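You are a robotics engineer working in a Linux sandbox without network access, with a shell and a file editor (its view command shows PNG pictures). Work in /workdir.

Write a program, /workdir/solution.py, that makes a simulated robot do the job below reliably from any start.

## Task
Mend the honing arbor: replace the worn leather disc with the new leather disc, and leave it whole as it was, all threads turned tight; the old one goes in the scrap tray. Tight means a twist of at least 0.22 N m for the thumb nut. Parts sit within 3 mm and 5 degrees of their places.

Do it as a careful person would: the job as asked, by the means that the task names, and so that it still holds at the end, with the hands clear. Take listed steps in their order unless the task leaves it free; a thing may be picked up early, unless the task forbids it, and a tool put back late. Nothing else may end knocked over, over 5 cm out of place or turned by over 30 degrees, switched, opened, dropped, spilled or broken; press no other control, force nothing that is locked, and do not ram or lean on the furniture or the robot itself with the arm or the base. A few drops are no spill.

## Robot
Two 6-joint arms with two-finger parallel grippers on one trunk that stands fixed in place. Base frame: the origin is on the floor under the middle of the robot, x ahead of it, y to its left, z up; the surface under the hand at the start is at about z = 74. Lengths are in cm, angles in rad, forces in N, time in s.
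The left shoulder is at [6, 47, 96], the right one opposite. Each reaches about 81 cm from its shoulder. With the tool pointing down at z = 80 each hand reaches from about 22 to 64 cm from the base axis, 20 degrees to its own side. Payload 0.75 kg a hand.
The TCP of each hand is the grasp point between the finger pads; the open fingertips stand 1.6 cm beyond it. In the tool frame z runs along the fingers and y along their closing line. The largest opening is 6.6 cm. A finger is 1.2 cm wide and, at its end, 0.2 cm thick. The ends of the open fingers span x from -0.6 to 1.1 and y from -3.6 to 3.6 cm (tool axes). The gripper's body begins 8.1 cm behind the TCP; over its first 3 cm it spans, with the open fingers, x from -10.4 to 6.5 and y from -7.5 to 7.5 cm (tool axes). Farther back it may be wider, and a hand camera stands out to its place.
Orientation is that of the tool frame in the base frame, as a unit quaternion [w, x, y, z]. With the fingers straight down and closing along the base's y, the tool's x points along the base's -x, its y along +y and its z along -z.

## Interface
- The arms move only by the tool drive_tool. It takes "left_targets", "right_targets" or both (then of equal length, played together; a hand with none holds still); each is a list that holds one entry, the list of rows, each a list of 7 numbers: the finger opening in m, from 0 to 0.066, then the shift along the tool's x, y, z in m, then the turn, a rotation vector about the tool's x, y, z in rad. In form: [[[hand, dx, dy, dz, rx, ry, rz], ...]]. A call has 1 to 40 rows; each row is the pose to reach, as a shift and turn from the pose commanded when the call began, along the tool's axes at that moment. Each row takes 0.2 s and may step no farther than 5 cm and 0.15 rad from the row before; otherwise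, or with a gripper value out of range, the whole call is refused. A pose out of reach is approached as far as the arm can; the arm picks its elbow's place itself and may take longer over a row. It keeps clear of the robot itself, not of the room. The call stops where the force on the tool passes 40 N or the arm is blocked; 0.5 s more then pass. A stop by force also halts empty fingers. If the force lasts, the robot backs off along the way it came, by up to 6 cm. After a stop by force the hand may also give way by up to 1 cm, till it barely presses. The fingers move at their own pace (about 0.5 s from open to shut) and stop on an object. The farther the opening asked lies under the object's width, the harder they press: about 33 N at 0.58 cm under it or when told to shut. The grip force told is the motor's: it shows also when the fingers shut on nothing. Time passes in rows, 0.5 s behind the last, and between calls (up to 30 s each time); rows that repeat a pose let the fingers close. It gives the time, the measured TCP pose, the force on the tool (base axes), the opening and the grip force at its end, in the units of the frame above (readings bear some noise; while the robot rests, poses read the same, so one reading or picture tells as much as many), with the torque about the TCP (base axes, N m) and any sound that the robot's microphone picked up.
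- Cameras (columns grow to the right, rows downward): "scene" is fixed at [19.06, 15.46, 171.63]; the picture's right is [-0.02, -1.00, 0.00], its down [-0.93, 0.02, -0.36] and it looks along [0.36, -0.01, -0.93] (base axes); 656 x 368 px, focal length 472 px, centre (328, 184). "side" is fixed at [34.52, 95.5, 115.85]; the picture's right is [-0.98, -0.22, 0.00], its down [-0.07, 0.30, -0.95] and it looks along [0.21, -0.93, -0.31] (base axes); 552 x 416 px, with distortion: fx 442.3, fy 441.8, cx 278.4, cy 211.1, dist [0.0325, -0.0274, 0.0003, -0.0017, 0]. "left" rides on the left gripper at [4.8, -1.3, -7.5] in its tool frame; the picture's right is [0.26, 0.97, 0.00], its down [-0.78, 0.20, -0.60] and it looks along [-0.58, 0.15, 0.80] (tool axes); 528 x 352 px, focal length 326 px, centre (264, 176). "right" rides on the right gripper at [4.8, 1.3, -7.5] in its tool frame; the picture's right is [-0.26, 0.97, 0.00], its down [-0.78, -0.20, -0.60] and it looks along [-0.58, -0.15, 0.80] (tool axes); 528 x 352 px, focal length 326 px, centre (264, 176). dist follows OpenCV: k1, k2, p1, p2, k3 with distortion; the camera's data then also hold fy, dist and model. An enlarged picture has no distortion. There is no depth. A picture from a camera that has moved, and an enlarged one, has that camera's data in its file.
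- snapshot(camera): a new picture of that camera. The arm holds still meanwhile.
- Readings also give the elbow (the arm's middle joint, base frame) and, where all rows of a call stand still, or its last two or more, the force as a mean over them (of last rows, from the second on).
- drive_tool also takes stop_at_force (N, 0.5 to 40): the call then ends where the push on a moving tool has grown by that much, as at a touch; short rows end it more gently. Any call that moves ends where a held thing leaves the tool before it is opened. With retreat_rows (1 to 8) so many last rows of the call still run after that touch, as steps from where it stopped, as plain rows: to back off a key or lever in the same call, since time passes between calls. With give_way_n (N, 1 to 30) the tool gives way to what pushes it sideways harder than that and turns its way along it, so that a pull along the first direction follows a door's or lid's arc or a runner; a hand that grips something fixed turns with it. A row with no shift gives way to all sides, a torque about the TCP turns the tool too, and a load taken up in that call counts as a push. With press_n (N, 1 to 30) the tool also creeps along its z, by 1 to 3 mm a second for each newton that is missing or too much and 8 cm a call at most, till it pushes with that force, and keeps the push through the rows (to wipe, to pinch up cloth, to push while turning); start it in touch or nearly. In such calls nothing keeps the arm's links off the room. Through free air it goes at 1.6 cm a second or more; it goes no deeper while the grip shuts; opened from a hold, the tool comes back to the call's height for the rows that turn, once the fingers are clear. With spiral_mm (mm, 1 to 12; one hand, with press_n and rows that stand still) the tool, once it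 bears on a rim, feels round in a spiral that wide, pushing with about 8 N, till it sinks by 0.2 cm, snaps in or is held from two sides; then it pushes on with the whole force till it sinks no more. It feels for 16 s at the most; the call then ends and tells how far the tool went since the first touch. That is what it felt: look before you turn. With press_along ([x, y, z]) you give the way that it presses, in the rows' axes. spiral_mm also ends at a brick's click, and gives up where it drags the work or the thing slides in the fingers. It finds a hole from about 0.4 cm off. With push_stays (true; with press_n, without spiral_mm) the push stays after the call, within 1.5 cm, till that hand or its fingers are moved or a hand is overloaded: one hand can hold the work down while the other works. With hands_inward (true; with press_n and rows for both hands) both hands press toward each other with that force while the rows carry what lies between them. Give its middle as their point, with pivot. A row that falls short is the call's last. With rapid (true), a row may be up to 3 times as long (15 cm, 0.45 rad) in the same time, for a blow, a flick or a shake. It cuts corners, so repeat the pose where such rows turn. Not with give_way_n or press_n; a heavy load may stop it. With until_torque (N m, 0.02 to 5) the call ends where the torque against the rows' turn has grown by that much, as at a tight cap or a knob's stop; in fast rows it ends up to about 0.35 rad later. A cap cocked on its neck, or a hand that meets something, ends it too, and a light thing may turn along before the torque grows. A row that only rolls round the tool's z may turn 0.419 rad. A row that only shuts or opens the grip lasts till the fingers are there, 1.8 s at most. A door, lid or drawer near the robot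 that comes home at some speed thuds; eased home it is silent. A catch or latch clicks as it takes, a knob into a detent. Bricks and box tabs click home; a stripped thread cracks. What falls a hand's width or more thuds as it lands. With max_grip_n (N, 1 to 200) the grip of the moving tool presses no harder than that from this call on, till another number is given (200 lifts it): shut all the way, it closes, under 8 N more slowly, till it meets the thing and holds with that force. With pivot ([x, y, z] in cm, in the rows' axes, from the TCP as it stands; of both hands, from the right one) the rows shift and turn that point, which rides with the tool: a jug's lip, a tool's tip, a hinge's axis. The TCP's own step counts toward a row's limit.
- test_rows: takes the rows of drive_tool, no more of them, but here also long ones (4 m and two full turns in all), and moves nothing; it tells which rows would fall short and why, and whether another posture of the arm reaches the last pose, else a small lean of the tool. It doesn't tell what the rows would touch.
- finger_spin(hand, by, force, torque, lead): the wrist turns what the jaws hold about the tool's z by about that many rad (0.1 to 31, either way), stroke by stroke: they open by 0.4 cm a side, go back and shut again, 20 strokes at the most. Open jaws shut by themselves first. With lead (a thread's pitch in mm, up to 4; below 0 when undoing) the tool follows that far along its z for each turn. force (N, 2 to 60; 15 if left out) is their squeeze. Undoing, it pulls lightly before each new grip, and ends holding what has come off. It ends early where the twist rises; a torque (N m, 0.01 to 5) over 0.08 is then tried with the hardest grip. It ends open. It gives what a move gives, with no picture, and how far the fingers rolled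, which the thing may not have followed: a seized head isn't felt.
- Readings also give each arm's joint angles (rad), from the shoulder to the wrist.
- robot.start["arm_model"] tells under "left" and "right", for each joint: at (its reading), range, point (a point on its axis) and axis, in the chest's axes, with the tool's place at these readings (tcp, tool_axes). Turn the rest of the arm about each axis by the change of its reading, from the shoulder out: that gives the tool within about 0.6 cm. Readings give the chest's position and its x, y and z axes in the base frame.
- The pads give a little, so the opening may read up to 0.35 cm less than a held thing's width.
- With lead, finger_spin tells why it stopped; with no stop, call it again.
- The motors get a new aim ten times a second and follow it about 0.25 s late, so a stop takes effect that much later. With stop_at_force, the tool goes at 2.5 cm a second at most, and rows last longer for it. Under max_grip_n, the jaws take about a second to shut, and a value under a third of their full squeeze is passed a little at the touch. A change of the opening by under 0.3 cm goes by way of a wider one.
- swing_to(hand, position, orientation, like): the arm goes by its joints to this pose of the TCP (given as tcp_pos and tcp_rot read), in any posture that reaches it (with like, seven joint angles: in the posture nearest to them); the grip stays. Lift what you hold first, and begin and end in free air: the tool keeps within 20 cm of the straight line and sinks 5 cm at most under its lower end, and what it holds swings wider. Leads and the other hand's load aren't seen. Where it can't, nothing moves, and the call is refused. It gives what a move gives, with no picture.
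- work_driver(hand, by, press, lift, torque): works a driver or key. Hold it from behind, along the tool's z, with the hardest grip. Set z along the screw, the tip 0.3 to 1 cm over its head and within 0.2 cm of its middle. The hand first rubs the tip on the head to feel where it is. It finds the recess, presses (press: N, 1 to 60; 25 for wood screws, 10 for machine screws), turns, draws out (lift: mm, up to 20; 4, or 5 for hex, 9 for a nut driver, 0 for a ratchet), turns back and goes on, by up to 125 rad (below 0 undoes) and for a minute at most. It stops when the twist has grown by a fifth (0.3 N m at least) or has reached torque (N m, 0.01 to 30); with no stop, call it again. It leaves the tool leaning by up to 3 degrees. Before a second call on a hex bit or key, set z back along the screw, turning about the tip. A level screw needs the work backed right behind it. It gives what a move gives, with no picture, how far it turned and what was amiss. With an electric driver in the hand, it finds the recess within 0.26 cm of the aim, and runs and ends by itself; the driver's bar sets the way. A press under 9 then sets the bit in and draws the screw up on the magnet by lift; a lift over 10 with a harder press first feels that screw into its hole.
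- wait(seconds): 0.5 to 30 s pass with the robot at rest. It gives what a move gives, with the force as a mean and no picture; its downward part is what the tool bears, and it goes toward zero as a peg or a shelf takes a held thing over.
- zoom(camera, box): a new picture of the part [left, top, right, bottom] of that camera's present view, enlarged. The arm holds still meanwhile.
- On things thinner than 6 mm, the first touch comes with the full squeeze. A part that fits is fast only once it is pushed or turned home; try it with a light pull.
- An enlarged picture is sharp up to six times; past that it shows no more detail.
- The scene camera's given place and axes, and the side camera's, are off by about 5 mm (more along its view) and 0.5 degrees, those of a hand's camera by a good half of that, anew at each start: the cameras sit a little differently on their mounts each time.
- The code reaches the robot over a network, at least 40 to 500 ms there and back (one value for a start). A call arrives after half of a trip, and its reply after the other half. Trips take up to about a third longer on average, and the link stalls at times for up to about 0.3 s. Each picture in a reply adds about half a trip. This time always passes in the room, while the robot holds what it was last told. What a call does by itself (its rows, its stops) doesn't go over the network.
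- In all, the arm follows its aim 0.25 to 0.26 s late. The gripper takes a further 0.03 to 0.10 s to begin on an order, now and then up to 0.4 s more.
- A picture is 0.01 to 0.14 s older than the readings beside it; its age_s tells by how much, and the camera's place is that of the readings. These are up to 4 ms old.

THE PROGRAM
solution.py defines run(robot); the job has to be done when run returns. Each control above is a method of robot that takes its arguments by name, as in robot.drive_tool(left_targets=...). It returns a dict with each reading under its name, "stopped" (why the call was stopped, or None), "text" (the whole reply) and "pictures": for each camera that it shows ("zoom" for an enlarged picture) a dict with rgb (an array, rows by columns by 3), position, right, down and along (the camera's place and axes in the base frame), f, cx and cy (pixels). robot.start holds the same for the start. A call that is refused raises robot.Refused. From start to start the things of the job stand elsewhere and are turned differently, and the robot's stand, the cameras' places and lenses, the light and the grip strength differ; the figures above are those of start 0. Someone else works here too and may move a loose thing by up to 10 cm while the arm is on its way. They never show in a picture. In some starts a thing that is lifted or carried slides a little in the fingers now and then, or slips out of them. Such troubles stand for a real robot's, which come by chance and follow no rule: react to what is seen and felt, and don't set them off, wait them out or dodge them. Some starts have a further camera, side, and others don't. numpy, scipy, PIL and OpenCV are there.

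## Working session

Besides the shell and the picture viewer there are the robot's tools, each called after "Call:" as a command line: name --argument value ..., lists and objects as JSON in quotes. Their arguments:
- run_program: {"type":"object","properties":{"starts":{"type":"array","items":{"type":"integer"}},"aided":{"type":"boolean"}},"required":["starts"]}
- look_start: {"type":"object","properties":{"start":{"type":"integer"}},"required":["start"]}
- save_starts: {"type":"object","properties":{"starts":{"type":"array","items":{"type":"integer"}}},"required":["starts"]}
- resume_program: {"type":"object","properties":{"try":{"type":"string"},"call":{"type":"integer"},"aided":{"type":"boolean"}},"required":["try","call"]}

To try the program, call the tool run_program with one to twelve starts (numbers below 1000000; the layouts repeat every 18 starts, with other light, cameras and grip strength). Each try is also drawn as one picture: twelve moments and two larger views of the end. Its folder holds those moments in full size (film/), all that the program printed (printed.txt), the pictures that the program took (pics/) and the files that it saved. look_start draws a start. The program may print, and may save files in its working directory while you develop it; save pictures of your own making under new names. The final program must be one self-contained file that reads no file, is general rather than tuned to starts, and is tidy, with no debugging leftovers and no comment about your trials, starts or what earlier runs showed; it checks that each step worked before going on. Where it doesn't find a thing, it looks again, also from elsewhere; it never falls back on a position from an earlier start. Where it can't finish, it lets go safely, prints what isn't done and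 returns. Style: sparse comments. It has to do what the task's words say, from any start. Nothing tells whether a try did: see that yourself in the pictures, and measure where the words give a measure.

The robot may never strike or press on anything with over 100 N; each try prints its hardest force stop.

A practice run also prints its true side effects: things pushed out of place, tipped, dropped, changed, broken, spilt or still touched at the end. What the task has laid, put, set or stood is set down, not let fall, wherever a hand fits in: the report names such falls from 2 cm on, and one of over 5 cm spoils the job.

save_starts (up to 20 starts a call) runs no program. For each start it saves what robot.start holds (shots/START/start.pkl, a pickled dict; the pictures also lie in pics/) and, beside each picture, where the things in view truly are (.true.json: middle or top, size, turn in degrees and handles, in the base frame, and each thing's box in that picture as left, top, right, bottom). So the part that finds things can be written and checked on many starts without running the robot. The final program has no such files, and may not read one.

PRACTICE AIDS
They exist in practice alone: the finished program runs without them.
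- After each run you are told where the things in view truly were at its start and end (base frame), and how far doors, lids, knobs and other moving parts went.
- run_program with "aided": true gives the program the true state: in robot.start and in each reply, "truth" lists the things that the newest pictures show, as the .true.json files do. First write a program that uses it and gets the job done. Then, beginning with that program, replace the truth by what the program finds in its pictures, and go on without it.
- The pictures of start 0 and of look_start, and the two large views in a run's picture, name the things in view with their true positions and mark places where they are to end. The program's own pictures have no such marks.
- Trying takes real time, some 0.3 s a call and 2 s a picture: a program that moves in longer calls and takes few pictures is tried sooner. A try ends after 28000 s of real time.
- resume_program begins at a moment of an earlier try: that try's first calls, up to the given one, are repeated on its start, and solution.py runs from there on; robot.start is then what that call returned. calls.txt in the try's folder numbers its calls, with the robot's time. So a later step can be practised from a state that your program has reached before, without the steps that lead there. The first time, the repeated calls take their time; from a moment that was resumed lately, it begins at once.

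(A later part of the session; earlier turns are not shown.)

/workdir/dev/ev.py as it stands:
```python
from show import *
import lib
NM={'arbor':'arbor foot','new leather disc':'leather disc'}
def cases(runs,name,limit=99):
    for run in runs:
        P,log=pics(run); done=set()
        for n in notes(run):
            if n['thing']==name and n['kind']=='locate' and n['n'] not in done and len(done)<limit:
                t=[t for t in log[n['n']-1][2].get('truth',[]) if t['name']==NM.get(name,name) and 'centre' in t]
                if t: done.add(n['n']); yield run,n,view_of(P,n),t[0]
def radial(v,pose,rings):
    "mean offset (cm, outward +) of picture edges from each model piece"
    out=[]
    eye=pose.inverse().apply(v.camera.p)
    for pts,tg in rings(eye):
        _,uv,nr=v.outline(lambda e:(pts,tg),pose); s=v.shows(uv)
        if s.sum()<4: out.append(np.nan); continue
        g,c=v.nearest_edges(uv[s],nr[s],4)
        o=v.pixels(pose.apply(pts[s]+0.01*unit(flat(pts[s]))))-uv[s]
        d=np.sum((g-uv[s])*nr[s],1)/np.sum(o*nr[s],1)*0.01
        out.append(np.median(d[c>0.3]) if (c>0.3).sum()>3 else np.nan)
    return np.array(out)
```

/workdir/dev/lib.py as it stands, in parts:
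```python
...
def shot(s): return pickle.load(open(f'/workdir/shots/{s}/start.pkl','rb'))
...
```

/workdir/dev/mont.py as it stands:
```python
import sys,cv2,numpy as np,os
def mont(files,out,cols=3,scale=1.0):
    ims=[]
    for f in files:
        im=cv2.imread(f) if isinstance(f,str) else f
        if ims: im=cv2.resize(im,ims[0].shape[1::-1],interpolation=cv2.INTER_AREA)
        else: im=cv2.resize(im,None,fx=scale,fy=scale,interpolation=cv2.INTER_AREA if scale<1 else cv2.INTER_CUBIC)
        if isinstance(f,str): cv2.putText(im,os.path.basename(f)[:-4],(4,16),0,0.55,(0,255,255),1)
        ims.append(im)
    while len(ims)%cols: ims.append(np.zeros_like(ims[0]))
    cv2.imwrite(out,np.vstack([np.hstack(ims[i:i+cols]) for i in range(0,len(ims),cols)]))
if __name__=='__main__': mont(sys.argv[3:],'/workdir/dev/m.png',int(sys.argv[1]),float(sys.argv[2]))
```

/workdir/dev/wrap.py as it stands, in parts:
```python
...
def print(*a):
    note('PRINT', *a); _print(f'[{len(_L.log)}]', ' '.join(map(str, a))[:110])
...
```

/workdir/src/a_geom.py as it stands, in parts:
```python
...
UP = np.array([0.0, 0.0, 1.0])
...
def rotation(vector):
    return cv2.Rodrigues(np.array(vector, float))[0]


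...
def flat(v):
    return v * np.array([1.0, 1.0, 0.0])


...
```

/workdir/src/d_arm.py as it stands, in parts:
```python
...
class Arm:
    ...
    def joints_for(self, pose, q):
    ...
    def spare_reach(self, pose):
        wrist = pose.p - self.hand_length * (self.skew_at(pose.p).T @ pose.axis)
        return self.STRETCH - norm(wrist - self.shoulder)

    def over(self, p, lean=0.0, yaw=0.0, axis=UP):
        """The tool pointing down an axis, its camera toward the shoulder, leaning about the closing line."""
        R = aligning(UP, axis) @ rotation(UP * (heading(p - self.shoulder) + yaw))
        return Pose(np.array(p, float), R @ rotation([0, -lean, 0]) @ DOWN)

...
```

```bash
cd /workdir && cat src/e_job.py
```

```text
# ---- The job

class Job:
    CRUISE = TABLE + 20.5
    STROKE = 2.9

    def __init__(self, robot):
        self.robot = robot
        self.arms = [Arm(robot, "left"), Arm(robot, "right")]
        self.stack = [WORN, FELT, FLANGE, NUT]
        self.places = {}
        self.overviews = []
        self.side_bias = np.zeros(3)
        self.rise = 0.0

    def steps(self):
        return ([("find the things", self.survey, ())]
                + [(f"take off the {part.name}", self.take_off, (part,)) for part in (NUT, FLANGE, FELT, WORN)]
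                + [(f"put on the {part.name}", self.put_on, (part,)) for part in (NEW, FELT, FLANGE, NUT)]
                + [("tighten the thumb nut", self.tighten, ()), ("lay the worn disc in the scrap tray", self.scrap, ())])

    def mend(self):
        steps = self.steps()
        for i, (_, step, arguments) in enumerate(steps):
            if not self.attempt(step, *arguments):
                print("Not done:", "; ".join(name for name, _, _ in steps[i:]))
                break
        for arm in self.arms:
            self.attempt(self.withdraw, arm)

    def attempt(self, step, *arguments):
        for _ in range(4):
            try:
                step(*arguments)
                return True
            except (Trouble, self.robot.Refused) as trouble:
                print("Trouble:", trouble)
                for arm in self.arms:
                    if arm.part and arm.width < 0.5:
                        self.places[arm.part], arm.part = upright(flat(arm.position) + UP * TABLE), None
        return False

    # -- Going about

    def travel(self, arm, pose):
        start = arm.pose
        corners = [end.shifted(UP * (self.CRUISE - end.p[2])) for end in (start, pose) if end.p[2] < self.CRUISE - 2]
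        near = norm(flat(pose.p - start.p)) < 3 and norm(rotation_vector(pose.R @ start.R.T)) < 0.4
        arm.move(*([] if near else corners), pose)

    def lookout(self, arm, bearing, distance=25.0):
        return arm.over(flat(arm.shoulder) + rotation(UP * -bearing * arm.side) @ [distance, 0, TABLE + 29])

    def withdraw(self, arm):
        if arm.part:
            self.park(arm)
        if arm.opening == 0:
            arm.grip(arm.width + 1.2)
        rest = self.lookout(arm, 0.3)
        if norm(arm.position - rest.p) > 3:
            self.travel(arm, rest)

    def other(self, arm):
        return self.arms[arm is self.arms[0]]

    def nearest_arm(self, thing):
        return min(self.arms, key=lambda arm: norm(self.places[thing].p - arm.shoulder))

    def clearance(self, tool):
        """The least distance between the hand and the arbor."""
        points = tool.apply(HAND) - self.places[ARBOR].p
        return np.maximum(norm(points[:, :2]) - REEDED.radius, points[:, 2] - ARBOR.height).min()

    def off_trunk(self, tool):
        return tool.shifted([max(TRUNK + 2 - tool.apply(HAND)[:, 0].min(), 0), 0, 0])

    def finger_room(self, tool, part):
        """The least distance between the open fingertips and the other things on the table."""
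        tips, gaps = tool.apply(HAND[-2:]), [np.inf]
        for thing, place in self.places.items():
            points = np.abs(place.inverse().apply(tips)[:, :2])
            if thing is TRAY:
                gaps += list(np.abs((points - [7.8, 6.3]).max(axis=1)))
            elif thing not in (part, ARBOR, *self.stack):
                gaps += list(norm(points) - thing.radius)
        return min(gaps)

    def doubt(self, tool):
        """The share of the hand that is not in space seen to be empty."""
        points = tool.apply(HAND)
        return 1 - np.any([view.looks_flat(points) for view in self.overviews], axis=0).mean()

    # -- Looking

    def model(self, thing):
        return {ARBOR: arbor_model(self.stack, self.rise), TRAY: tray_model}.get(thing) or part_model(thing)

    def scene(self):
        view = View(self.robot.snapshot(camera="scene")["pictures"]["scene"])
        for arm in self.arms:
            arm.leave_out_of(view)
        return view

    def gaps(self, points, part):
        """How far the points are from the loose things other than that part; for the tray, from its wall."""
        gaps = [np.inf]
        for thing, place in self.places.items():
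            if thing is TRAY:
                gaps += list(np.abs((np.abs(place.inverse().apply(points)[:, :2]) - [7.8, 6.3]).max(axis=1)))
            elif thing not in (part, ARBOR, *self.stack):
                gaps += list(norm(flat(points - thing.spot(place))) - thing.radius)
        return min(gaps)

    def may_lie(self, thing, pose):
        """Whether a part can have got there: the place was free at first, and nothing else lies there."""
        if thing in (ARBOR, TRAY):
            return True
        points = thing.spot(pose) + circle(12) * thing.radius
        votes = sum(2.0 * view.looks_flat(points) - view.shows(view.pixels(points)) * 0.9 for view in self.overviews)
        was_free = np.mean(votes > 0) > 0.8 or norm(flat(pose.p - self.places[ARBOR].p)) < ARBOR.radius + thing.radius
        return (was_free or (thing is NEW and pose.axis[2] > 0.93)) and self.gaps(thing.spot(pose)[None], thing) > 1

    def without_spindle(self, view):
        if ARBOR in self.places:
            view.cover(np.vstack([self.places[ARBOR].p + circle(12) * 3.1 + UP * z for z in (REEDED.seat, ARBOR.height)]))
        return view

    def search(self, view, thing):
        if thing not in (ARBOR, TRAY):
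            self.without_spindle(view)
        return view.search(thing, self.model(thing), partial(self.may_lie, thing))

    def recognise(self, view, part, guess):
        return self.without_spindle(view).recognise(part, guess, partial(self.may_lie, part))

    def sights(self, arm):
        yield arm.view()
        yield self.scene()
        for bearing, distance in ((0.7, 25), (0.2, 25), (1.1, 30), (0.3, 42), (0.9, 45), (0.6, 50), (-0.3, 30), (0.6, 15)):
            self.travel(arm, self.lookout(arm, bearing, distance))
            yield arm.view()
            if bearing < 0.25:
                yield self.scene()

    def find(self, thing, arm, inspect):
        """Inspect a thing where it was last seen; if it is not there, wherever it seems to be."""
        def guesses():
            yield self.places.get(thing)
            for view in self.sights(arm):
                yield self.search(view, thing)

        for guess in guesses():
            seen = guess and inspect(guess)
            if seen:
                self.places[thing] = seen
                return seen
        raise Trouble(f"the {thing.name} is not to be found")

    def survey(self):
        for arm in self.arms:
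            arm.view()
            arm.swing(arm.joints_for(self.lookout(arm, 0.8 if arm is self.arm else 0.3), arm.q))
        self.find(ARBOR, self.arm, lambda guess: guess)
        self.arm = self.nearest_arm(ARBOR)
        self.find(ARBOR, self.arm, self.level_on_arbor)
        self.overviews = []
        for bearing in (1.2, 0.85, 0.45):
            self.travel(self.arm, self.lookout(self.arm, bearing))
            self.overviews.append(self.arm.view())
        self.overviews.append(self.scene())
        for thing in (NEW, TRAY):
            seen = best(self.search(view, thing) for view in self.overviews)
            if seen:
                self.places[thing] = seen
        self.find(ARBOR, self.arm, partial(self.arbor_from_side, height_play=1.5))

    def arbor_view(self, guess, back, aside, height):
        """A picture of the arbor from a place given relative to it."""
        arm = self.arm
        out = arm.outward(guess.p)
        p = guess.p - back * out + aside * arm.side * np.cross(out, UP) + height * UP
        self.travel(arm, Pose(p, self.over_arbor(guess).R))
        return arm.view()

    def level_on_arbor(self, guess):
        for tilt in (0.08, 0.02):
            guess = upright(flat(guess.p) + UP * TABLE)
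            view = self.arbor_view(guess, 9, 0, 22)
            seen = view.locate(ARBOR, self.model(ARBOR), guess, 3, tilt)
            if not seen:
                return None
            guess = self.arm.level(view, seen)
        return guess

    def arbor_from_side(self, guess, states=(), height_play=0.01):
        """Of several states of the stack, the one that fits best is adopted."""
        states = states or [(self.stack, self.rise)]
        models, height = [arbor_model(*state) for state in states], self.places[ARBOR].p[2] - self.side_bias[2]
        for _ in range(3):
            guess = Pose(flat(guess.p) + UP * height, guess.R)
            view = self.arbor_view(guess, -0.3, 8, 19.5)
            fits = [view.locate(ARBOR, model, guess, [1.5, 1.5, height_play], 0.02) for model in models]
            i = np.argmax([view.evidence(model, fit) for model, fit in zip(models, fits)])
            if not fits[i]:
                return None
            moved, guess = norm(flat(fits[i].p - guess.p)), righted(fits[i])
            if moved < 1 and guess.score > 0.68:
                self.stack, self.rise = states[i]
                return guess.shifted(self.side_bias)

    def arbor_from_above(self, guess):
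        seen = self.arbor_view(guess, 0.5, 0, 18.7).locate(ARBOR, self.model(ARBOR), guess, 0.7, 0.02)
        return seen and righted(seen)

    def over_arbor(self, arbor):
        return self.arm.within_reach(self.arm.over(arbor.p + UP * 18), 0.3)

    def is_on_spindle(self, part):
        """Look whether the part is the top one on the spindle, and how far above its seat."""
        below = [other for other in self.stack if other.seat < part.seat]
        if part is NUT:
            rises = [self.rise] + [rise for rise in np.linspace(0, THREAD, 4) if abs(rise - self.rise) > 0.25]
        else:
            rises = [0.0, SPINDLE_STEP - part.seat]
        if self.arm.opening < OPEN:
            self.arm.grip(OPEN)
        states = [(below + [part], rise) for rise in rises] + [(below, 0.0)]
        self.find(ARBOR, self.arm, partial(self.arbor_from_side, states=states))
        return part in self.stack

    # -- Handling

    def grasp_pose(self, arm, part, place, lean=0.0, yaw=0.0):
        R = arm.over(place.p, lean, yaw, place.axis).R
        tips = place.apply(UP * (part.grip - TIP[2] + 0.5 * abs(np.sin(lean))))
        return Pose(tips - R @ TIP + 0.3 * (R[:, 2] + place.axis), R)

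    def arbor_lean(self):
        return angle(self.over_arbor(self.places[ARBOR]).axis, -UP)

    def choose_grasp(self, arm, part, place, wanted_lean):
        def cost(choice):
            lean, yaw = choice
            tool = self.grasp_pose(arm, part, place, lean, yaw)
            nearest, _, lowest = tool.apply(HAND[:-2]).min(axis=0)
            gap = min(self.clearance(tool), lowest - TABLE, nearest - TRUNK, self.finger_room(tool, part) + 0.7)
            return (10 * max(0.5 - arm.spare_reach(tool), 0) + 5 * max(2 - gap, 0)
                    + 5 * self.doubt(tool) + 1.6 * abs(lean - wanted_lean) ** 0.5 + 0.5 * abs(yaw))

        leans = wanted_lean + np.array([0, 0.15, 0.3, 0.45, 0.6, -0.2, -0.4, -0.6])
        return min(((lean, yaw) for lean in leans[leans < 0.75] for yaw in np.arange(-2.5, 2.6, 0.5)), key=cost)

    def close_on(self, arm, part, place):
        arm.grip(0, max_grip_n=200)
        if not arm.grips(part):
            arm.grip(OPEN)
            raise Trouble(f"the fingers missed the {part.name}")
        arm.part, arm.hold = part, arm.pose.inverse() @ place
        arm.hold.p[1] -= arm.hold.apply(UP * part.height / 2)[1]

    def pick_up(self, arm, part, wanted_lean=0.0):
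        """Lift a part that lies loose."""
        choice = None

        def inspect(guess):
            nonlocal choice
            for _ in range(4):
                if self.too_far(arm, guess):
                    self.places[part] = guess
                    raise Trouble(f"the {part.name} lies too far off for the {arm.name} hand")
                choice = self.choose_grasp(arm, part, guess, wanted_lean)
                self.travel(arm, self.off_trunk(self.grasp_pose(arm, part, guess, *choice) @ upright([2.5, 0, -5])))
                view = arm.view()
                seen = view.locate(part, part_model(part), guess, 2, 0.25)
                if seen and not arm.levelled and angle(seen.axis, UP) < 0.15:
                    seen = arm.level(view, seen)
                if seen and angle(seen.axis, UP) < 0.08:
                    seen = righted(seen, part.height)
                if not seen or (norm(seen.p - guess.p) < 1 and angle(seen.axis, guess.axis) < 0.1):
                    return seen
                guess = seen

        if arm.opening < OPEN:
            arm.grip(OPEN)
        place = self.find(part, arm, inspect)
        grasp = self.grasp_pose(arm, part, place, *choice)
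        arm.move(grasp.shifted(place.axis * 2.2), grasp, speed=4)
        arm.trim(grasp.apply(TIP), across=0.2, height=0.2)
        if not arm.view().locate(part, part_model(part), place, 0.4, 0.1):
            raise Trouble(f"the {part.name} is not between the fingers")
        self.close_on(arm, part, place)
        arm.move(arm.pose.shifted(UP * 3), speed=8)
        arm.view()

    def fetch(self, arm, part, wanted_lean=0.0):
        """Pick a part up; the other hand brings it nearer if it lies too far off."""
        helper = self.other(arm)
        if part not in self.places:
            self.find(part, arm, lambda guess: guess)
        if helper.part is None and self.too_far(arm, self.places[part]):
            self.withdraw(arm)
            self.pick_up(helper, part)
        self.withdraw(helper)
        self.pick_up(arm, part, wanted_lean)

    def too_far(self, arm, place):
        own, other = (norm(flat(place.p - each.shoulder)) for each in (arm, self.other(arm)))
        return own > max(66, other + 2)

    def holding_at(self, arm, p):
        """The tool's pose that has the held part upright, its underside at p."""
        R = arm.over(p).R
        R = aligning(R @ arm.hold.axis, UP) @ R
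        R = arm.within_reach(Pose(p - R @ arm.hold.p, R)).R
        return Pose(p - R @ arm.hold.p, R)

    def let_go(self, arm):
        self.places[arm.part], arm.part = righted(arm.held, 0), None
        arm.grip(OPEN)

    def set_down(self, arm, p):
        part = arm.part
        arm.move(self.holding_at(arm, p + UP), self.holding_at(arm, p - UP * 0.5), speed=4)
        if arm.held.p[2] > p[2] + 1.6:
            raise Trouble(f"something is in the way of the {part.name}")
        self.let_go(arm)
        clear = arm.pose.shifted(UP * 4)
        arm.move(clear, self.off_trunk(clear @ upright([2.5, 0, -1])), speed=10)
        seen = arm.view().locate(part, part_model(part), self.places[part], 1, 0.1)
        self.places[part] = seen or self.places[part]

    def free_spots(self, arm):
        """Places for the held part, the best first. A part for the other hand goes where both reach it."""
        goal = np.array([34, 24 * arm.side * (arm is self.arm and arm.part is not WORN), TABLE])
        spots = table_grid(1.5)
        distance = norm(flat(spots - arm.shoulder))
        spots = spots[(spots[:, 0] > 25) & (norm(flat(spots)) > 30) & (distance > 28) & (distance < 58)]
        for thing, place in self.places.items():
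            if thing is not arm.part and thing not in self.stack:
                spots = spots[norm(flat(spots - place.p)) > thing.radius + 5.5]

        def cost(spot):
            tool, patch = self.holding_at(arm, spot), spot + np.vstack([circle(16) * 5.5, circle(8) * 3])
            bare = np.any([view.bare(patch) for view in self.overviews], axis=0)
            return (norm(spot - goal) + 2 * max(31 - spot[0], 0) + 50 * (not bare.all()) - 50 * bare.mean()
                    + 60 * self.doubt(tool) + 50 * max(4 - self.clearance(tool), 0))

        return sorted(spots, key=cost)

    def park(self, arm):
        """Set the held part down on a free piece of the table."""
        taken = []
        for spot in self.free_spots(arm)[:100]:
            if all(norm(spot - other) > 6 for other in taken):
                self.travel(arm, self.holding_at(arm, spot + UP * 5))
                view, points = arm.view(), spot + np.vstack([circle(24) * r for r in (2, 3.5, 5)])
                if view.bare(points).sum() >= view.shows(view.pixels(points)).sum() - 3:
                    return self.set_down(arm, spot)
                taken.append(spot)
        raise Trouble(f"there is no free place for the {arm.part.name}")

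    # -- At the spindle

    def reach_round(self, part):
        """Bring the open fingers round the top part on the spindle; gives its pose, and the hand's place at its seat."""
        arm = self.arm
        from_side = self.places[ARBOR].p - self.side_bias
        arbor = self.find(ARBOR, arm, self.arbor_from_above)
        if norm(arbor.p - from_side) < 0.7:
            self.side_bias = arbor.p - from_side
        seat = arbor @ upright(UP * part.seat)
        home = self.grasp_pose(arm, part, seat, self.arbor_lean())
        if part is NUT:
            R = arm.within_reach(arm.over(seat.p + UP * 3), 0.15).R
            home, arm.opening = Pose(seat.p + UP * 1.1 - R[:, 2] * (part.grip - 1.1), R), 4.8
        grasp = home.shifted(UP * self.rise)
        arm.move(grasp.shifted(UP * (part.height + 0.3)), grasp, speed=4)
        arm.trim(grasp.apply(TIP), across=0.1)
        return seat.shifted(UP * self.rise), home.p

    def take_off(self, part):
        arm = self.arm
        if arm.part is None:
            if not self.is_on_spindle(part):
                self.fetch(arm, part)
            elif part is NUT:
                self.unscrew()
            else:
                self.close_on(arm, part, self.reach_round(part)[0])
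        to_top = self.places[ARBOR].apply(UP * SPINDLE_TOP) - arm.held.p
        if norm(to_top[:2]) < 1.5 and to_top[2] > -0.8:
            arm.move(arm.pose.shifted(UP * (to_top[2] + 1.5)), speed=4)
        self.stack, self.rise = [other for other in self.stack if other is not part], 0.0
        arm.view()
        self.park(arm)

    def wind_back(self, angle, station):
        self.arm.roll_to(angle, opening=4.8)
        self.arm.trim(station + UP * 0.85 * self.rise, np.zeros(3), across=0.15, height=0.25)

    def shut_on_nut(self):
        arm = self.arm
        arm.grip(0, max_grip_n=200)
        if not arm.grips(NUT):
            arm.grip(OPEN)
            raise Trouble("the fingers missed the thumb nut")

    def turn_nut(self, angle, step=0.41, **options):
        """Roll the wrist to that angle with the nut in the fingers; true if the twist ended it."""
        arm, before = self.arm, self.arm.roll
        stopped = arm.roll_to(angle, step, **options)
        self.rise = np.clip(self.rise + LEAD * (before - arm.roll), 0, THREAD)
        if stopped and "torque" not in stopped:
            arm.grip(OPEN)
            raise Trouble(f"turning the nut {stopped}")
        return bool(stopped)

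    def unscrew(self):
        """Undo the nut stroke by stroke, and end with it in the fingers."""
        arm = self.arm
        place, station = self.reach_round(NUT)
        loose = place.shifted(UP * (THREAD - self.rise))
        for _ in range(14):
            self.shut_on_nut()
            if self.rise + LEAD * (arm.roll - 1) > THREAD:
                self.turn_nut(0)
                before = arm.pose
                arm.rise(1.0, free=False)
                if arm.position[2] - before.p[2] > 0.4:
                    arm.part, arm.hold = NUT, before.inverse() @ loose
                    return
            self.turn_nut(-self.STROKE)
            self.wind_back(self.STROKE, station)
        raise Trouble("the thumb nut does not come off")

    def holds_well(self):
        """Whether the part is deep enough in the fingers, and at an angle at which it can go on the spindle."""
        arm = self.arm
        top = arm.hold.apply(UP * arm.part.height)
        tool = self.holding_at(arm, self.places[ARBOR].apply(UP * SPINDLE_TOP))
        return (top[2] < TIP[2] - 0.6 and abs(top[0] - TIP[0]) < 0.8
                and angle(tool.axis, -UP) < 0.35 and angle((tool @ arm.hold).axis, UP) < 0.06)

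    def put_on(self, part):
        arm, place = self.arm, self.places.get(part)
        if arm.part or not place or norm(flat(place.p - self.places[ARBOR].p)) > 5 or not self.is_on_spindle(part):
            self.bring_to_spindle(part)
        elif part is NUT or not self.rise:
            return
        else:
            self.close_on(arm, part, self.reach_round(part)[0])
        if part is NUT:
            self.rise = THREAD
        else:
            self.slide_down(self.places[ARBOR].p[2] + part.seat)
        self.let_go(arm)
        if not self.is_on_spindle(part) or (part is not NUT and self.rise):
            raise Trouble(f"the {part.name} is not in its place")

    def bring_to_spindle(self, part):
        arm = self.arm
        if arm.part is None:
            self.fetch(arm, part, self.arbor_lean())
        for _ in range(4):
            if self.holds_well():
                arbor = self.find(ARBOR, arm, self.arbor_from_side)
                if self.holds_well() and self.thread_on(arbor.apply(UP * SPINDLE_TOP) + 0.12 * arm.outward(arbor.p)):
                    return
            self.park(arm)
            self.pick_up(arm, part, self.arbor_lean())
        raise Trouble(f"the {part.name} does not stay put in the fingers")

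    def slide_down(self, seat):
        """Lower the held part to that height; it may catch on the step under the thread."""
        arm, step = self.arm, self.places[ARBOR].p[2] + SPINDLE_STEP
        arm.move(arm.pose.shifted(UP * (step - 1.2 - arm.held.p[2])), speed=3)
        for turn in range(8):
            note("step", turn, arm.held.p[2] - step)
            if arm.held.p[2] < step - 0.6:
                break
            arm.wiggle(0.6 * rotation(UP * 1.2 * turn)[:, 0])
        if arm.held.p[2] > seat + 0.3 and arm.held.p[2] < step - 0.6:
            arm.move(arm.pose.shifted(UP * (seat - 0.3 - arm.held.p[2])), speed=3)
        note("seat", arm.held.p[2] - seat)

    def dip(self, aim, below):
        """Lower the held part at the aim, till it rests or is below that height; gives where it got to."""
        arm = self.arm
        for _ in range(3):
            hover = self.holding_at(arm, aim + UP * 0.6)
            if angle(hover.axis, arm.pose.axis) > 0.08:
                arm.move(hover, speed=3)
            lever, hold = arm.leverage(arm.hold.p)[:, 1], arm.hold
            arm.trim(aim + 0.5 * lever / lever[2], hold.p, across=0.04, height=0.2)
            arm.view()
            note("hover", arm.held.p - aim, ps(arm.hold)); tr(arm.part, ARBOR)
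            if not self.holds_well():
                return None
            if norm(arm.hold.p - hold.p) < 0.06:
                break
        for push in (0.35, 0.75):
            arm.rise(below - push - arm.held.p[2], free=False)
            note("dip", arm.held.p - aim)
            if arm.held.p[2] < below:
                break
        return arm.held.p

    def thread_on(self, top):
        """Get the held part's bore over the spindle's tip; false if the part needs a new grip first."""
        arm = self.arm
        arm.move(self.holding_at(arm, top + UP * 2), self.holding_at(arm, top + UP * 0.6), speed=6)
        sunk = top[2] - 0.65
        if arm.part is NUT:
            # The nut sinks only a little, so first feel the height at which it rests on the tip.
            reached = self.dip(top + 0.55 * flat(arm.pose.R[:, 1]), sunk)
            if reached is None:
                return False
            top = flat(top) + UP * reached[2]
            sunk = top[2] - 0.3
            arm.rise(0.6)
        offsets = np.vstack([np.zeros(3)] + [circle(6 * i) * 0.08 * i for i in range(1, 8)])
        odds = 1 / (1 + (norm(offsets) / 0.2) ** 2) ** 2
        for _ in range(16):
            reached = self.dip(top + offsets[odds.argmax()], sunk)
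            if reached is None or reached[2] < sunk:
                return reached is not None
            odds[odds.argmax()] *= 0.7
            odds *= 1 - 0.9 * np.exp(-(norm(flat(top + offsets - reached)) / 0.16) ** 4)
            arm.rise(0.6)
        raise Trouble(f"the {arm.part.name} does not go over the spindle")

    def tighten(self):
        arm = self.arm
        if NUT not in self.stack:
            self.put_on(NUT)
        _, station = self.reach_round(NUT)
        tight = False
        for _ in range(10):
            self.shut_on_nut()
            free_run = min(arm.roll + self.rise / LEAD - 2, self.STROKE)
            bears = free_run > arm.roll and self.turn_nut(free_run, until_torque=0.15)
            if not bears and free_run < self.STROKE:
                bears = self.turn_nut(self.STROKE, 0.15, until_torque=0.15)
            note("stroke", self.rise / LEAD, arm.twist, arm.width, arm.position - station); tr(NUT, ARBOR)
            if bears:
                if arm.roll > self.STROKE - 0.8:
                    self.wind_back(0, station)
                    self.shut_on_nut()
                tight = self.snug()
                if tight:
                    break
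            self.wind_back(-self.STROKE, station)
        if not self.is_on_spindle(NUT) or not tight or self.rise > 0.25:
            raise Trouble("the thumb nut is not down and tight")

    def snug(self):
        """Turn on in small steps till the twist passes the one asked for, with a margin for the wrist's friction."""
        arm = self.arm
        for _ in range(16):
            self.turn_nut(arm.roll_sense * arm.aim[5] + 0.05)
            note("final", arm.roll, arm.twist, arm.width); tr(NUT, ARBOR)
            if arm.twist > TIGHT + 0.18:
                break
        return arm.twist > TIGHT + 0.08

    # -- The scrap

    def over_tray(self, arm, tray):
        return arm.within_reach(arm.over(tray.p + UP * 4), 1)

    def tray_from_above(self, arm, guess):
        for _ in range(3):
            guess = Pose(flat(guess.p) + UP * TABLE, guess.R)
            pose = self.over_tray(arm, guess) @ upright([4, 0, -6.5])
            self.travel(arm, Pose(flat(pose.p) + UP * (TABLE + 10.5), pose.R))
            seen = arm.view().locate(TRAY, tray_model, guess, [3, 3, 0.15], 0.015)
            if not seen:
                return None
            moved, guess = norm(seen.p - guess.p), righted(seen, TRAY.height)
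            if moved < 1 and guess.score > 0.65:
                return guess

    def scrap(self):
        if TRAY not in self.places:
            self.find(TRAY, self.other(self.arm), lambda guess: guess)
        arm = self.nearest_arm(TRAY)
        if arm.part is None:
            self.fetch(arm, WORN, min(angle(self.over_tray(arm, self.places[TRAY]).axis, -UP), 0.6))
        tray = self.find(TRAY, arm, partial(self.tray_from_above, arm))
        floor = flat(tray.p) + UP * (TABLE + 0.4)
        arm.move(self.holding_at(arm, floor + UP * 6))
        self.set_down(arm, floor)
        tray = self.find(TRAY, arm, partial(self.tray_from_above, arm))
        disc = arm.view().locate(WORN, part_model(WORN), tray.shifted(UP * 0.4), 3, 0.05)
        if not disc or np.any(np.abs(tray.inverse().apply(disc.p)) > [5.5, 4, 2]):
            raise Trouble("the worn disc is not seen in the tray")


def run(robot):
    Job(robot).mend()
```

```bash
cd /workdir && cat dev/wrap.py dev/x1.py nt dev/sub.py dev/show.py dev/t10.py dev/t35.py dev/replay.py dev/calls.py dev/dips.py
```

```text
import pickle as _pickle, time as _time, traceback as _tb
class _Log:
    def __init__(s, robot):
        s._r = robot; s.start = robot.start; s.Refused = robot.Refused; s.log = []; s.truth = {}; s.notes = []; s.t = 0; s.lines = []; s._upd(robot.start)
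    def _upd(s, r):
        for t in r.get('truth', []):
            if 'centre' in t: s.truth[t['name']] = t
        s.t = r.get('time', s.t)
    def __getattr__(s, name):
        def call(**k):
            if s.t > _LIMIT: raise SystemError('time limit')
            r = getattr(s._r, name)(**k); s._upd(r); s.log.append((name, k, dict(r, pictures={c: {a: b for a, b in p.items() if a != 'rgb'} for c, p in r['pictures'].items()})))
            if r['stopped']: note('STOP', name, r['stopped'])
            snd = [l for l in r['text'].split('\n') if 'sound' in l.lower() or 'microph' in l.lower()]
            if snd: note('SOUND', snd)
            return r
        return call
_L = None; _LIMIT = 800
def note(*a):
    _L.lines.append(f'[{len(_L.log)} {_L.t:.0f}s] ' + ' '.join(f'{x:.3f}' if isinstance(x, float) else str(x) for x in a))
_print = print
def print(*a):
    note('PRINT', *a); _print(f'[{len(_L.log)}]', ' '.join(map(str, a))[:110])
_NAMES = {'arbor': 'arbor foot', 'new leather disc': 'leather disc'}
def tr(*things):
    names = [_NAMES.get(t.name, t.name) for t in things]
    _L.lines[-1] += ' | true ' + ' '.join(f"{_L.truth[n]['centre']} y{_L.truth[n]['yaw']:.0f} t{_L.truth[n]['tilt']}" for n in names if n in _L.truth)
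def ps(p): return p and f'{np.round(p.p,2)} tilt {np.round(np.degrees(p.axis[:2]),1)} s {p.score:.2f}'
def _hook(cls, name, after=None, before=None):
    f = getattr(cls, name)
    def g(self, *a, **k):
        if before: before(self, *a, **k)
        r = f(self, *a, **k)
        if after: after(self, r, *a, **k)
        return r
    setattr(cls, name, g)
def _seen(tag):
    def f(v, r, thing, model, *a):
        pose = r or (a[0] if a else None)
        if pose:
            uv = v.outline(model, pose)[1]
            _L.notes.append(dict(kind=tag, n=v.n, thing=thing.name, ok=bool(r), p=pose.p, R=pose.R, score=pose.score, uv=uv[v.shows(uv)].astype(np.float32),
                                 cam=(v.camera.p, v.camera.R), clear=np.packbits(v.clear), guess=a and (a[0].p, a[0].R, *a[1:]), stack=[t.name for t in _L.job.stack]))
        note(tag, thing.name, ps(r), *(['mid', np.round(r.apply(UP * (SPINDLE_TOP if thing is ARBOR else thing.height / 2)), 2)] if r else [])); tr(thing)
    return f
_hook(View, '__init__', lambda v, r, p: setattr(v, 'n', len(_L.log)))
_hook(View, 'locate', _seen('locate')); _hook(View, 'search', _seen('search'))
_hook(Job, '__init__', lambda j, r, robot: setattr(_L, 'job', j))
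_hook(Arm, 'move', lambda s, r, *p, **k: note('  move', s.name[0], np.round(p[-1].p, 1), 'err', np.round(s.position - p[-1].p, 2), 'lean', round(np.degrees(angle(s.pose.axis, -UP)))))
def _nb(s, step, free=True): s._q0 = s.q.copy()
_hook(Arm, 'nudge', lambda s, r, step, free=True: note('  nudge', np.round(step[[1,3,4]] * 1000, 1), 'got', np.round((s.q - s._q0)[:5] * 1000, 1), 'lags', np.round(s.lags[:, [1,3,4]].T.ravel() * 1000)), _nb)
_hook(Arm, 'trim', lambda s, r, goal, point=TIP, **k: note('  trim', np.round(s.pose.apply(point) - goal, 2)))
_hook(Arm, 'grip', lambda s, r, o, **k: note('  grip', float(o), s.width))
_hook(Arm, 'level', lambda s, r, *a: note('  skew', np.degrees(rotation_vector(s.skew)), 'mount', s.mount.p - s.given_mount.p, s.mount.score))
_hook(Job, 'choose_grasp', lambda s, r, *a: note('  grasp', np.array(r)))
for _n in ('survey', 'take_off', 'put_on', 'tighten', 'scrap', 'withdraw', 'park', 'pick_up', 'set_down', 'thread_on'):
    _hook(Job, _n, None, lambda s, *a, _n=_n: note('==', _n, *[x.name for x in a if hasattr(x, 'name')]))
_run = run
def run(robot):
    global _L
    _L = _Log(robot); t0 = _time.time(); np.set_printoptions(suppress=True, precision=2, linewidth=200)
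    try: _run(_L)
    except Exception: note(_tb.format_exc()); _print(_tb.format_exc()[-300:])
    finally:
        _pickle.dump((robot.start, _L.log), open('log.pkl', 'wb')); _pickle.dump(_L.notes, open('notes.pkl', 'wb'))
        open('notes.txt', 'w').write('\n'.join(' '.join(l.split()).replace('[ ', '[') if '\n' not in l else l for l in _L.lines) + '\n')
        _print('real', round(_time.time() - t0), 'cpu', round(_time.process_time()), 'sim', _L.t)

_LIMIT = 1000
def _wig(job, part, n):
    arm = job.arm; rng = job.rng
    assert job.is_on_spindle(part)
    job.close_on(arm, part, job.reach_round(part)[0]); a = job.places[ARBOR]
    for k in range(n):
        off = rotation(UP * rng.uniform(0, 7))[:, 0] * rng.uniform(0.1, 0.3)
        arm.move(arm.pose.shifted(a.p + UP * (SPINDLE_STEP + 0.6) + off - arm.held.p), speed=4)
        note('WIG', part.name, off, arm.held.p - a.p - UP * SPINDLE_STEP)
        job.slide_down(a.p[2] + part.seat)
def _drop(job, arm, goal):
    rng = job.rng; part = arm.part; p0 = arm.position
    p = p0 + (flat(goal) + UP * job.CRUISE - p0) * rng.uniform(0.35, 0.9)
    R = rotation(flat(rng.normal(size=3)) * rng.choice([0.05, 0.25])) @ arm.over(p).R
    a = Pose(p - unit(p - p0) * 5, R); arm.move(a)
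    s = R.T @ unit(p - p0) * 3 * rng.uniform(0.3, 1.3)
    arm.drive([[0 if i < 1 else OPEN, *(s * min(i + 1, 3)), 0, 0, 0] for i in range(6)], arm.aim); arm.astray = True
    arm.opening, arm.part = OPEN, None; job.places[part] = upright(flat(p) + UP * TABLE); note('DROP', part.name, p)
    job.robot.wait(seconds=3); arm.view(); job.scene(); note('landed'); tr(part)
def _steps(job):
    job.rng = np.random.default_rng(int(abs(job.robot.start['left_wrist_force'][0] * 1000 + job.robot.start['left_tcp_pos'][0] * 100)))
    arm = job.arm
    Job.park = lambda j, arm: _drop(j, arm, np.array([33, j.rng.uniform(15, 35) * (arm.part is not WORN), 0]))
    def new():
        job.fetch(arm, NEW); arm.move(arm.pose.shifted(UP * (job.CRUISE - arm.position[2]))); _drop(job, arm, job.places[ARBOR].p + [-5, 6, 0])
    def looks():
        for a in job.arms:
            for v in job.sights(a): pass
            job.withdraw(a)
        for part in (NUT, FLANGE, FELT, WORN, NEW):
            t = _L.truth[_NAMES.get(part.name, part.name)]; g = upright(np.array(t['centre']) - UP * 0.9); note('LOOK', part.name); tr(part)
            if g.p[2] < 73: continue
            a = job.other(arm) if job.too_far(arm, g) else arm
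            job.withdraw(job.other(a))
            for up in (9, 5):
                job.travel(a, job.off_trunk(job.grasp_pose(a, part, g, *job.choose_grasp(a, part, g, 0)) @ upright([2.5, 0, -up])))
                a.view().locate(part, part_model(part), g, 2, 0.25)
    return [('', job.survey, ()), ('', job.take_off, (NUT,)), ('', _wig, (job, FLANGE, 8)), ('', job.take_off, (FLANGE,)), ('', _wig, (job, FELT, 4)),
            ('', job.take_off, (FELT,)), ('', job.take_off, (WORN,)), ('', new, ()), ('', looks, ())]
Job.steps = _steps
_hook(Arm, 'view', lambda s, v: _L.notes.append(dict(kind='view', n=v.n, thing='', ok=False, score=0, uv=[], cam=(v.camera.p, v.camera.R), clear=np.packbits(v.clear), arm=s.name, stack=[t.name for t in _L.job.stack])))
#!/bin/bash
# nt RUN lo hi [exclude-regex]
awk -F'[][ ]' -v lo=$2 -v hi=$3 '$2>=lo && $2<=hi' /workdir/runs/$1/notes.txt | grep -v -E "${4:-^\$}" | sed 's/mid \[[^]]*\] //; s/ lags.*//; s/ leather disc//; s/locate/loc/; s/thumb //; s/scrap //; s/ disc//' | cut -c1-${5:-140}
def sub(f,*pairs):
    f='/workdir/'+f; s=open(f).read()
    for a,b in zip(pairs[::2],pairs[1::2]):
        assert a in s,(f,a); s=s.replace(a,b)
    open(f,'w').write(s)
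def redef(f,name,text):
    import re
    f='/workdir/'+f; s=open(f).read()
    m=re.search(r'^( *)def %s\('%name,s,re.M); ind=len(m.group(1))
    e=re.compile(r'\n\n+(?= {0,%d}\S)|\n*\Z'%ind).search(s,m.end())
    open(f,'w').write(s[:m.start()]+text.strip('\n')+s[e.start():] if text else s[:m.start()]+s[e.end():])
# usage: show.py RUN [lo hi] [thing-substring] [crop]
from lib import *
import os
def pics(run):
    start,log=pickle.load(open(f'/workdir/runs/{run}/log.pkl','rb'))
    files=sorted((f for f in glob.glob(f'/workdir/runs/{run}/pics/*.png') if not os.path.basename(f).startswith('000')),key=lambda f:int(os.path.basename(f).split('_')[0]))
    idx=[i+1 for i,(n,k,r) in enumerate(log) if r['pictures']]
    assert len(idx)==len(files),(len(idx),len(files))
    return {i:dict(list(log[i-1][2]['pictures'].values())[0],file=f) for i,f in zip(idx,files)},log
def notes(run): return pickle.load(open(f'/workdir/runs/{run}/notes.pkl','rb'))
def view_of(P,n):
    p=P[n['n']]; v=View(dict(p,rgb=cv2.imread(p['file'])[...,::-1])); v.camera=Pose(*n['cam'])
    v.clear=np.unpackbits(n['clear'])[:v.clear.size].reshape(v.clear.shape); return v
THINGS={t.name:t for t in (ARBOR,TRAY,WORN,NEW,FELT,FLANGE,NUT)}
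if __name__=='__main__':
    ims=[]; lo,hi=int(sys.argv[2]),int(sys.argv[3]); sub=sys.argv[4] if len(sys.argv)>4 else ''; crop=float(sys.argv[5]) if len(sys.argv)>5 else None
    for run in sys.argv[1].split(','):
        P,_=pics(run); N=[n for n in notes(run) if lo<=n['n']<=hi and sub in n['thing']]
        for i in sorted({n['n'] for n in N}|({i for i in P if lo<=i<=hi} if not sub else set())):
            ns=[n for n in N if n['n']==i and len(n['uv'])]
            if crop and not ns: continue
            v=View(dict(P[i],rgb=cv2.imread(P[i]['file'])[...,::-1]))
            ims.append(overlay(v,[n['uv'] for n in ns],crop,300,f'{run[9:]}:{i} '+' '.join(f"{n['thing'][:3]} {n['score']*n['ok']:.2f}" for n in ns)))
    print(len(ims)); ims=ims[:20 if crop else 12]
    mont(ims,'/workdir/dev/m.png',min(len(ims),5 if crop else 3),1 if crop or len(ims)<7 else .8)
from lib import *
class R: pass
for s in range(18):
    st=shot(s); T=truths(s); r=R(); r.start=st; r.snapshot=lambda camera:st; out=[]; t0=time.time()
    for cam in ('left','right','scene'):
        v=Arm(r,cam).view() if cam!='scene' else View(st['pictures'][cam])
        for th,m,n in ((ARBOR,arbor_model([WORN,FELT,FLANGE,NUT]),'arbor foot'),(NEW,part_model(NEW),'leather disc'),(TRAY,tray_model,'scrap tray')):
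            f=v.search(th,m)
            out.append('    -    ' if f is None else f"{norm((f.p-T[n]['centre'])[:2]) if n in T else -1:4.1f}/{f.score:.2f}")
        out.append('|')
    print('%2d'%s,*out,round(time.time()-t0))
from looks import *
from multiprocessing import Pool
def views(run,lo,hi):
    P,log=pics(run); N={n['n']:n for n in notes(run)}; start=pickle.load(open(f'/workdir/runs/{run}/log.pkl','rb'))[0]
    arms=[Arm(type('R',(),dict(start=start)),h) for h in('left','right')]
    for i,(name,k,r) in enumerate(log,1):
        for a in arms:
            if a.name+'_tcp_pos' in r: a.take_in(r)
        if lo<=i<=hi and i in P:
            if k['camera']=='scene':
                v=View(dict(P[i],rgb=cv2.imread(P[i]['file'])[...,::-1])); [a.leave_out_of(v) for a in arms]
            elif i in N: v=view_of(P,N[i])
            else: continue
            yield i,k['camera'],v
def one(run):
    L=open(f'/workdir/runs/{run}/notes.txt').read().split('\n'); log=pickle.load(open(f'/workdir/runs/{run}/log.pkl','rb'))[1]
    if run[:3]=='015': lo=int([l for l in L if 'landed' in l][-1][1:].split()[0]); hi=int([l for l in L if 'LOOK' in l][0][1:].split()[0]); parts=(NUT,FLANGE,FELT,WORN,NEW)
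    else: lo,hi,parts=84,118,(NUT,FLANGE,FELT,WORN)
    T={t['name']:t for _,_,r in log[:hi] for t in r.get('truth',[]) if 'centre' in t}; res={p.name:'' for p in parts}; ims=[]; t0=time.process_time()
    job=Job.__new__(Job); job.stack=[]; job.rise=0; job.places={}
    for th in (ARBOR,TRAY,*parts):
        t=T[NM.get(th.name,th.name)]
        if t['centre'][2]>70: job.places[th]=upright(flat(np.array(t['centre']))+UP*74,np.radians(t['yaw']))
    job.overviews=[job.without_spindle(v) for _,_,v in views(run,11,16)]; assert len(job.overviews)==4
    for i,cam,v in views(run,lo+1,hi):
        for p in parts:
            t=T[NM.get(p.name,p.name)]; s=job.search(v,p); c=np.array(t['centre'])
            ok=s and norm(flat(s.apply(UP*p.middle)-c))<4.5
            res[p.name]+=(str(min(9,int((s.score-.7)*33))) if ok else 'X') if s else ('-' if v.shows(v.pixels(c)) else '.')
            if s and not ok: ims.append(overlay(v,[v.outline(part_model(p),s)[1]],4,200,f"{run[9:]}:{i}{cam[0]} {p.name[:3]} {s.score:.2f}"))
    return run+' '+' '.join(f"{k[:3]}{T[NM.get(k,k)]['tilt']}:{v}" for k,v in res.items())+f' {time.process_time()-t0:.0f}s',ims
if __name__=='__main__':
    R=Pool(2).map(one,R15); ims=sum((r[1] for r in R),[]); print('\n'.join(r[0] for r in R),len(ims)); mont(ims[::1+len(ims)//55],'m.png',9,1)
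from show import *
class End(BaseException): pass
class Replay:
    class Refused(Exception): pass
    def __init__(s,run,upto=9999):
        s.P,s.log=pics(run); s.start=pickle.load(open(f'/workdir/runs/{run}/log.pkl','rb'))[0]; s.i=0; s.upto=min(upto,len(s.log))
    def __getattr__(s,name):
        def call(**k):
            if s.i>=s.upto or s.log[s.i][0]!=name: raise End(s.i,name)
            r=dict(s.log[s.i][2]); s.i+=1
            r['pictures']={c:dict(p,rgb=cv2.imread(s.P[s.i]['file'])[...,::-1]) for c,p in r['pictures'].items()}
            return r
        return call
def replay(run,upto=9999):
    ns={}; src=open(f'/workdir/runs/{run}/solution.py').read(); exec(compile(src,'solution','exec'),ns)
    ns['_L']=ns['_Log'](Replay(run,upto)); ns['_print']=lambda *a:None
    try: ns['_run'](ns['_L'])
    except End as e: print('replay ended',e)
    return ns['_L'].job,ns
import pickle,numpy as np,sys
np.set_printoptions(suppress=True,precision=3,linewidth=200)
s,log=pickle.load(open(f'/workdir/runs/{sys.argv[1]}/log.pkl','rb')); h=sys.argv[4] if len(sys.argv)>4 else 'left'
for i in range(int(sys.argv[2]),int(sys.argv[3])+1):
    n,k,r=log[i-1]
    if h+'_tcp_pos' in r:
        rows=k.get(h+'_targets',[[[0]*7]])[0]
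        o=f"{i} {n[:2]} n{len(rows)} o{rows[-1][0]*100:.1f} {r[h+'_tcp_pos']} F{r[h+'_wrist_force']} Mz{r[h+'_moment'][2]} w{r[h+'_gripper_width']} q{[round(x*1000) for x in np.array(r[h+'_joint angles'])[[0,1,3,4,5]]]} r{r[h+'_joint angles'][6]:.1f} {'STOP' if r['stopped'] else ''}"
    else: o=f"{i} pic "+' '.join(f"{t['name'][:5]}{t['centre']} y{t['yaw']:.0f} t{t['tilt']}" for t in r.get('truth',[]) if t['name'] in('thumb nut','arbor foot'))
    print(o.replace(',',''))
import re,sys,glob,numpy as np
np.set_printoptions(suppress=True,precision=2)
vec=lambda s:np.array([float(x) for x in re.findall(r'-?\d+\.?\d*',s)])
for run in sorted(glob.glob(f'/workdir/runs/{sys.argv[1]}*')):
    o='';
    for l in open(run+'/notes.txt'):
        if '== put_on' in l: o+=f"\n{run.split('start')[1]} {l.split('put_on ')[1][:4]}{l.split(']')[0]}]:"
        elif '== park' in l and o: o+=' PARK'
        elif '] hover' in l: last=l; o+=' h'
        elif '] dip' in l:
            d=vec(l.split('dip')[1])
            if last:
                a=vec(last.split('hover')[1].split(']')[0]); o+=f"({a[0]:.2f},{a[1]:.2f})"
                if 'true [' in last:
                    t=re.findall(r'\[[^]]*\]',last.split('true')[1]); e=vec(t[0])-vec(t[1])-a+d; o+=f"T({e[0]:.2f},{e[1]:.2f})"
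                o+=f"d({d[0]:.2f},{d[1]:.2f})"; last=None
            o+=f" {d[2]:.2f}"
        elif '== tighten' in l: break
    print(o.replace('0.','.'),end='')
```

```bash
cd /workdir/dev && cat lib.py looks.py && cat > t36.py <<'E'
from lib import *
st=shot(0); r=type('R',(),dict(start=st)); a=Arm(r,'left')
print(a.limits, a.hand_length, a.shoulder)
for d in (26,30,35,40,45,50,55):
    o=f'{d}: '
    for lean in (-0.7,-0.5,-0.3,0,0.7):
        p=flat(a.shoulder)+rotation(UP*-0.7)@[d,0,76]
        try:
            q=a.joints_for(a.over(p+UP*10),a.q); q=a.joints_for(a.over(p,lean),q); o+=str(np.round(q[1:4],2))
        except Trouble: o+=f'[  --  {a.spare_reach(a.over(p,lean)):.0f}  ]'
    print(o)
E
python3 t36.py; nproc
```

```text
import glob
for f in sorted(glob.glob('/workdir/src/*.py')): exec(compile(open(f).read(),f,'exec'))
import pickle, json, sys, time
from mont import mont
np.set_printoptions(suppress=True,linewidth=200,precision=2)
def shot(s): return pickle.load(open(f'/workdir/shots/{s}/start.pkl','rb'))
def truths(s):
    out={}
    for f in glob.glob(f'/workdir/shots/{s}/pics/*.true.json'):
        j=json.load(open(f))
        for t in (j if isinstance(j,list) else j['things']):
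            if 'centre' in t: out[t['name']]=t
    return out
def overlay(v,uvs,crop=None,size=400,text='',gamma=.8):
    im=(255*v.rgb[...,::-1]**gamma).astype(np.uint8).copy()
    if crop:
        a=np.concatenate(uvs); c=(a.min(0)+a.max(0))/2; r=(a.max(0)-a.min(0)).max()/2*crop; k=size/2/r
        M=np.array([[k,0,size/2-k*c[0]],[0,k,size/2-k*c[1]]]); im=cv2.warpAffine(im,M,(size,size),flags=cv2.INTER_CUBIC)
    else: M=np.eye(2,3)
    for uv,col in zip(uvs,[(0,255,255),(0,0,255),(255,0,255),(255,255,0)]*9):
        for u in uv@M[:,:2].T+M[:,2]:
            if np.abs(u).max()<5000: cv2.circle(im,tuple(np.round(u*16).astype(int)),10,col,-1,cv2.LINE_AA,4)
    cv2.putText(im,text,(4,16),0,.5,(0,0,255),1); return im
from ev import *
def looks(runs):
    for run in runs:
        P,log=pics(run); N=notes(run); L=[l for l in open(f'/workdir/runs/{run}/notes.txt') if '] LOOK' in l]
        for l in L:
            n0=int(l[1:].split()[0]); name=l.split('LOOK ')[1].split(' |')[0]
            ns=[n for n in N if n['n']>n0 and n['thing']==name and n['kind']=='locate'][:2]
            for k,n in enumerate(ns):
                t=[t for t in log[n['n']-1][2].get('truth',[]) if t['name']==NM.get(name,name) and 'centre' in t]
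                if t: yield run,k,n,view_of(P,n),t[0]
R15=[r.split('/')[-1] for r in sorted(glob.glob('/workdir/runs/015*'))]
if __name__=='__main__':
    ims=[]
    for run,k,n,v,t in looks(R15):
        if k==1:
            uv=v.pixels(np.array(t['centre'])+circle(8)@v.camera.R.T*3.2)
            ims.append((n['thing'],t['tilt'],overlay(v,[uv],1.3,220,f"{run[9:]}:{n['n']} t{t['tilt']} {n['score']*n['ok']:.2f}")))
    print(t)
    mont([i[2] for i in sorted(ims,key=lambda i:i[:2])],'m.png',8,1)
[[-3.05  3.05]
 [-1.82  1.22]
 [ 0.03  3.11]
 [-3.05  3.05]
 [-1.83  2.2 ]
 [-3.05  3.05]] 19.961054581359182 [ 6.   46.99 95.99]
26: [0.64 1.93 0.  ][0.52 2.08 0.  ][0.4  2.23 0.  ][ 0.27  2.45 -0.  ][0.42 2.87 0.  ]
30: [0.72 1.75 0.  ][0.59 1.91 0.  ][0.48 2.07 0.  ][ 0.34  2.3  -0.  ][0.4  2.74 0.  ]
35: [0.83 1.5  0.  ][0.7  1.68 0.  ][0.58 1.85 0.  ][ 0.43  2.11 -0.  ][0.42 2.57 0.  ]
40: [0.97 1.2  0.  ][0.82 1.42 0.  ][0.69 1.62 0.  ][ 0.54  1.89 -0.  ][0.47 2.39 0.  ]
45: [1.17 0.78 0.  ][0.98 1.09 0.  ][0.83 1.34 0.  ][ 0.65  1.66 -0.  ][0.53 2.21 0.  ]
50: [  --  -3  ][  --  -0  ][1.   0.99 0.  ][ 0.78  1.4  -0.  ][0.61 2.   0.  ]
55: [  --  -8  ][  --  -5  ][  --  -1  ][ 0.95  1.06 -0.  ][0.7  1.79 0.01]
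2
```

```bash
cd /workdir/dev && sed -i 's/q\[1:4\]/q[[1,2,4]]/' t36.py && python3 t36.py; cat hand.py | head -30
```

```text
[[-3.05  3.05]
 [-1.82  1.22]
 [ 0.03  3.11]
 [-3.05  3.05]
 [-1.83  2.2 ]
 [-3.05  3.05]] 19.961054581359182 [ 6.   46.99 95.99]
26: [0.64 1.93 1.27][0.52 2.08 1.05][0.4  2.23 0.81][0.27 2.45 0.42][ 0.42  2.87 -0.85]
30: [0.72 1.75 1.37][0.59 1.91 1.14][0.48 2.07 0.9 ][0.34 2.3  0.5 ][ 0.4   2.74 -0.7 ]
35: [0.83 1.5  1.51][0.7  1.68 1.26][0.58 1.85 1.01][0.43 2.11 0.6 ][ 0.42  2.57 -0.55]
40: [0.97 1.2  1.67][0.82 1.42 1.4 ][0.69 1.62 1.13][0.54 1.89 0.71][ 0.47  2.39 -0.42]
45: [1.17 0.78 1.9 ][0.98 1.09 1.57][0.83 1.34 1.27][0.65 1.66 0.83][ 0.53  2.21 -0.29]
50: [  --  -3  ][  --  -0  ][1.   0.99 1.46][0.78 1.4  0.96][ 0.61  2.   -0.17]
55: [  --  -8  ][  --  -5  ][  --  -1  ][0.95 1.06 1.13][ 0.7   1.79 -0.04]
from v0 import *
import glob
ims=[]
for s in range(18):
    st=pickle.load(open(f'/workdir/shots/{s}/start.pkl','rb'))
    for cam in ('side','scene'):
        if cam not in st['pictures']: continue
        p=st['pictures'][cam]; R,t=camRt(p)
        for h in ('left','right'):
            P=np.array(st[h+'_tcp_pos']); Q=q2R(st[h+'_tcp_rot'])
            c=proj(p,R,t,P+Q@[-3,0,-10.]); d=(P-t)@R[:,2]; r=int(20*p['f']/d)
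            H,W=p['rgb'].shape[:2]
            if not(r*.5<c[0]<W-r*.5 and r*.5<c[1]<H-r*.5) or abs((P-t)[2])/np.linalg.norm(P-t)>.4: continue
            k=400/(2*r); M=np.array([[k,0,200-k*c[0]],[0,k,200-k*c[1]]])
            im=cv2.warpAffine(np.array(p['rgb'])[...,::-1].copy(),M,(400,400),flags=cv2.INTER_CUBIC)
            im=(255*(im/255)**.6).astype(np.uint8)
            G=np.array([[x,0,z] for x in range(-15,11,5) for z in range(-25,1,5)],float)
            uv=proj(p,R,t,P+G@Q.T)*k+M[:,2]
            for u in uv: cv2.circle(im,tuple(u.astype(int)),2,(0,255,255),-1)
            cv2.putText(im,f'{s} {cam} {h}',(4,16),0,.5,(0,0,255)); ims.append(im)
print(len(ims))
from mont import mont
mont(ims[:8],'/workdir/dev/m.png',4)
```

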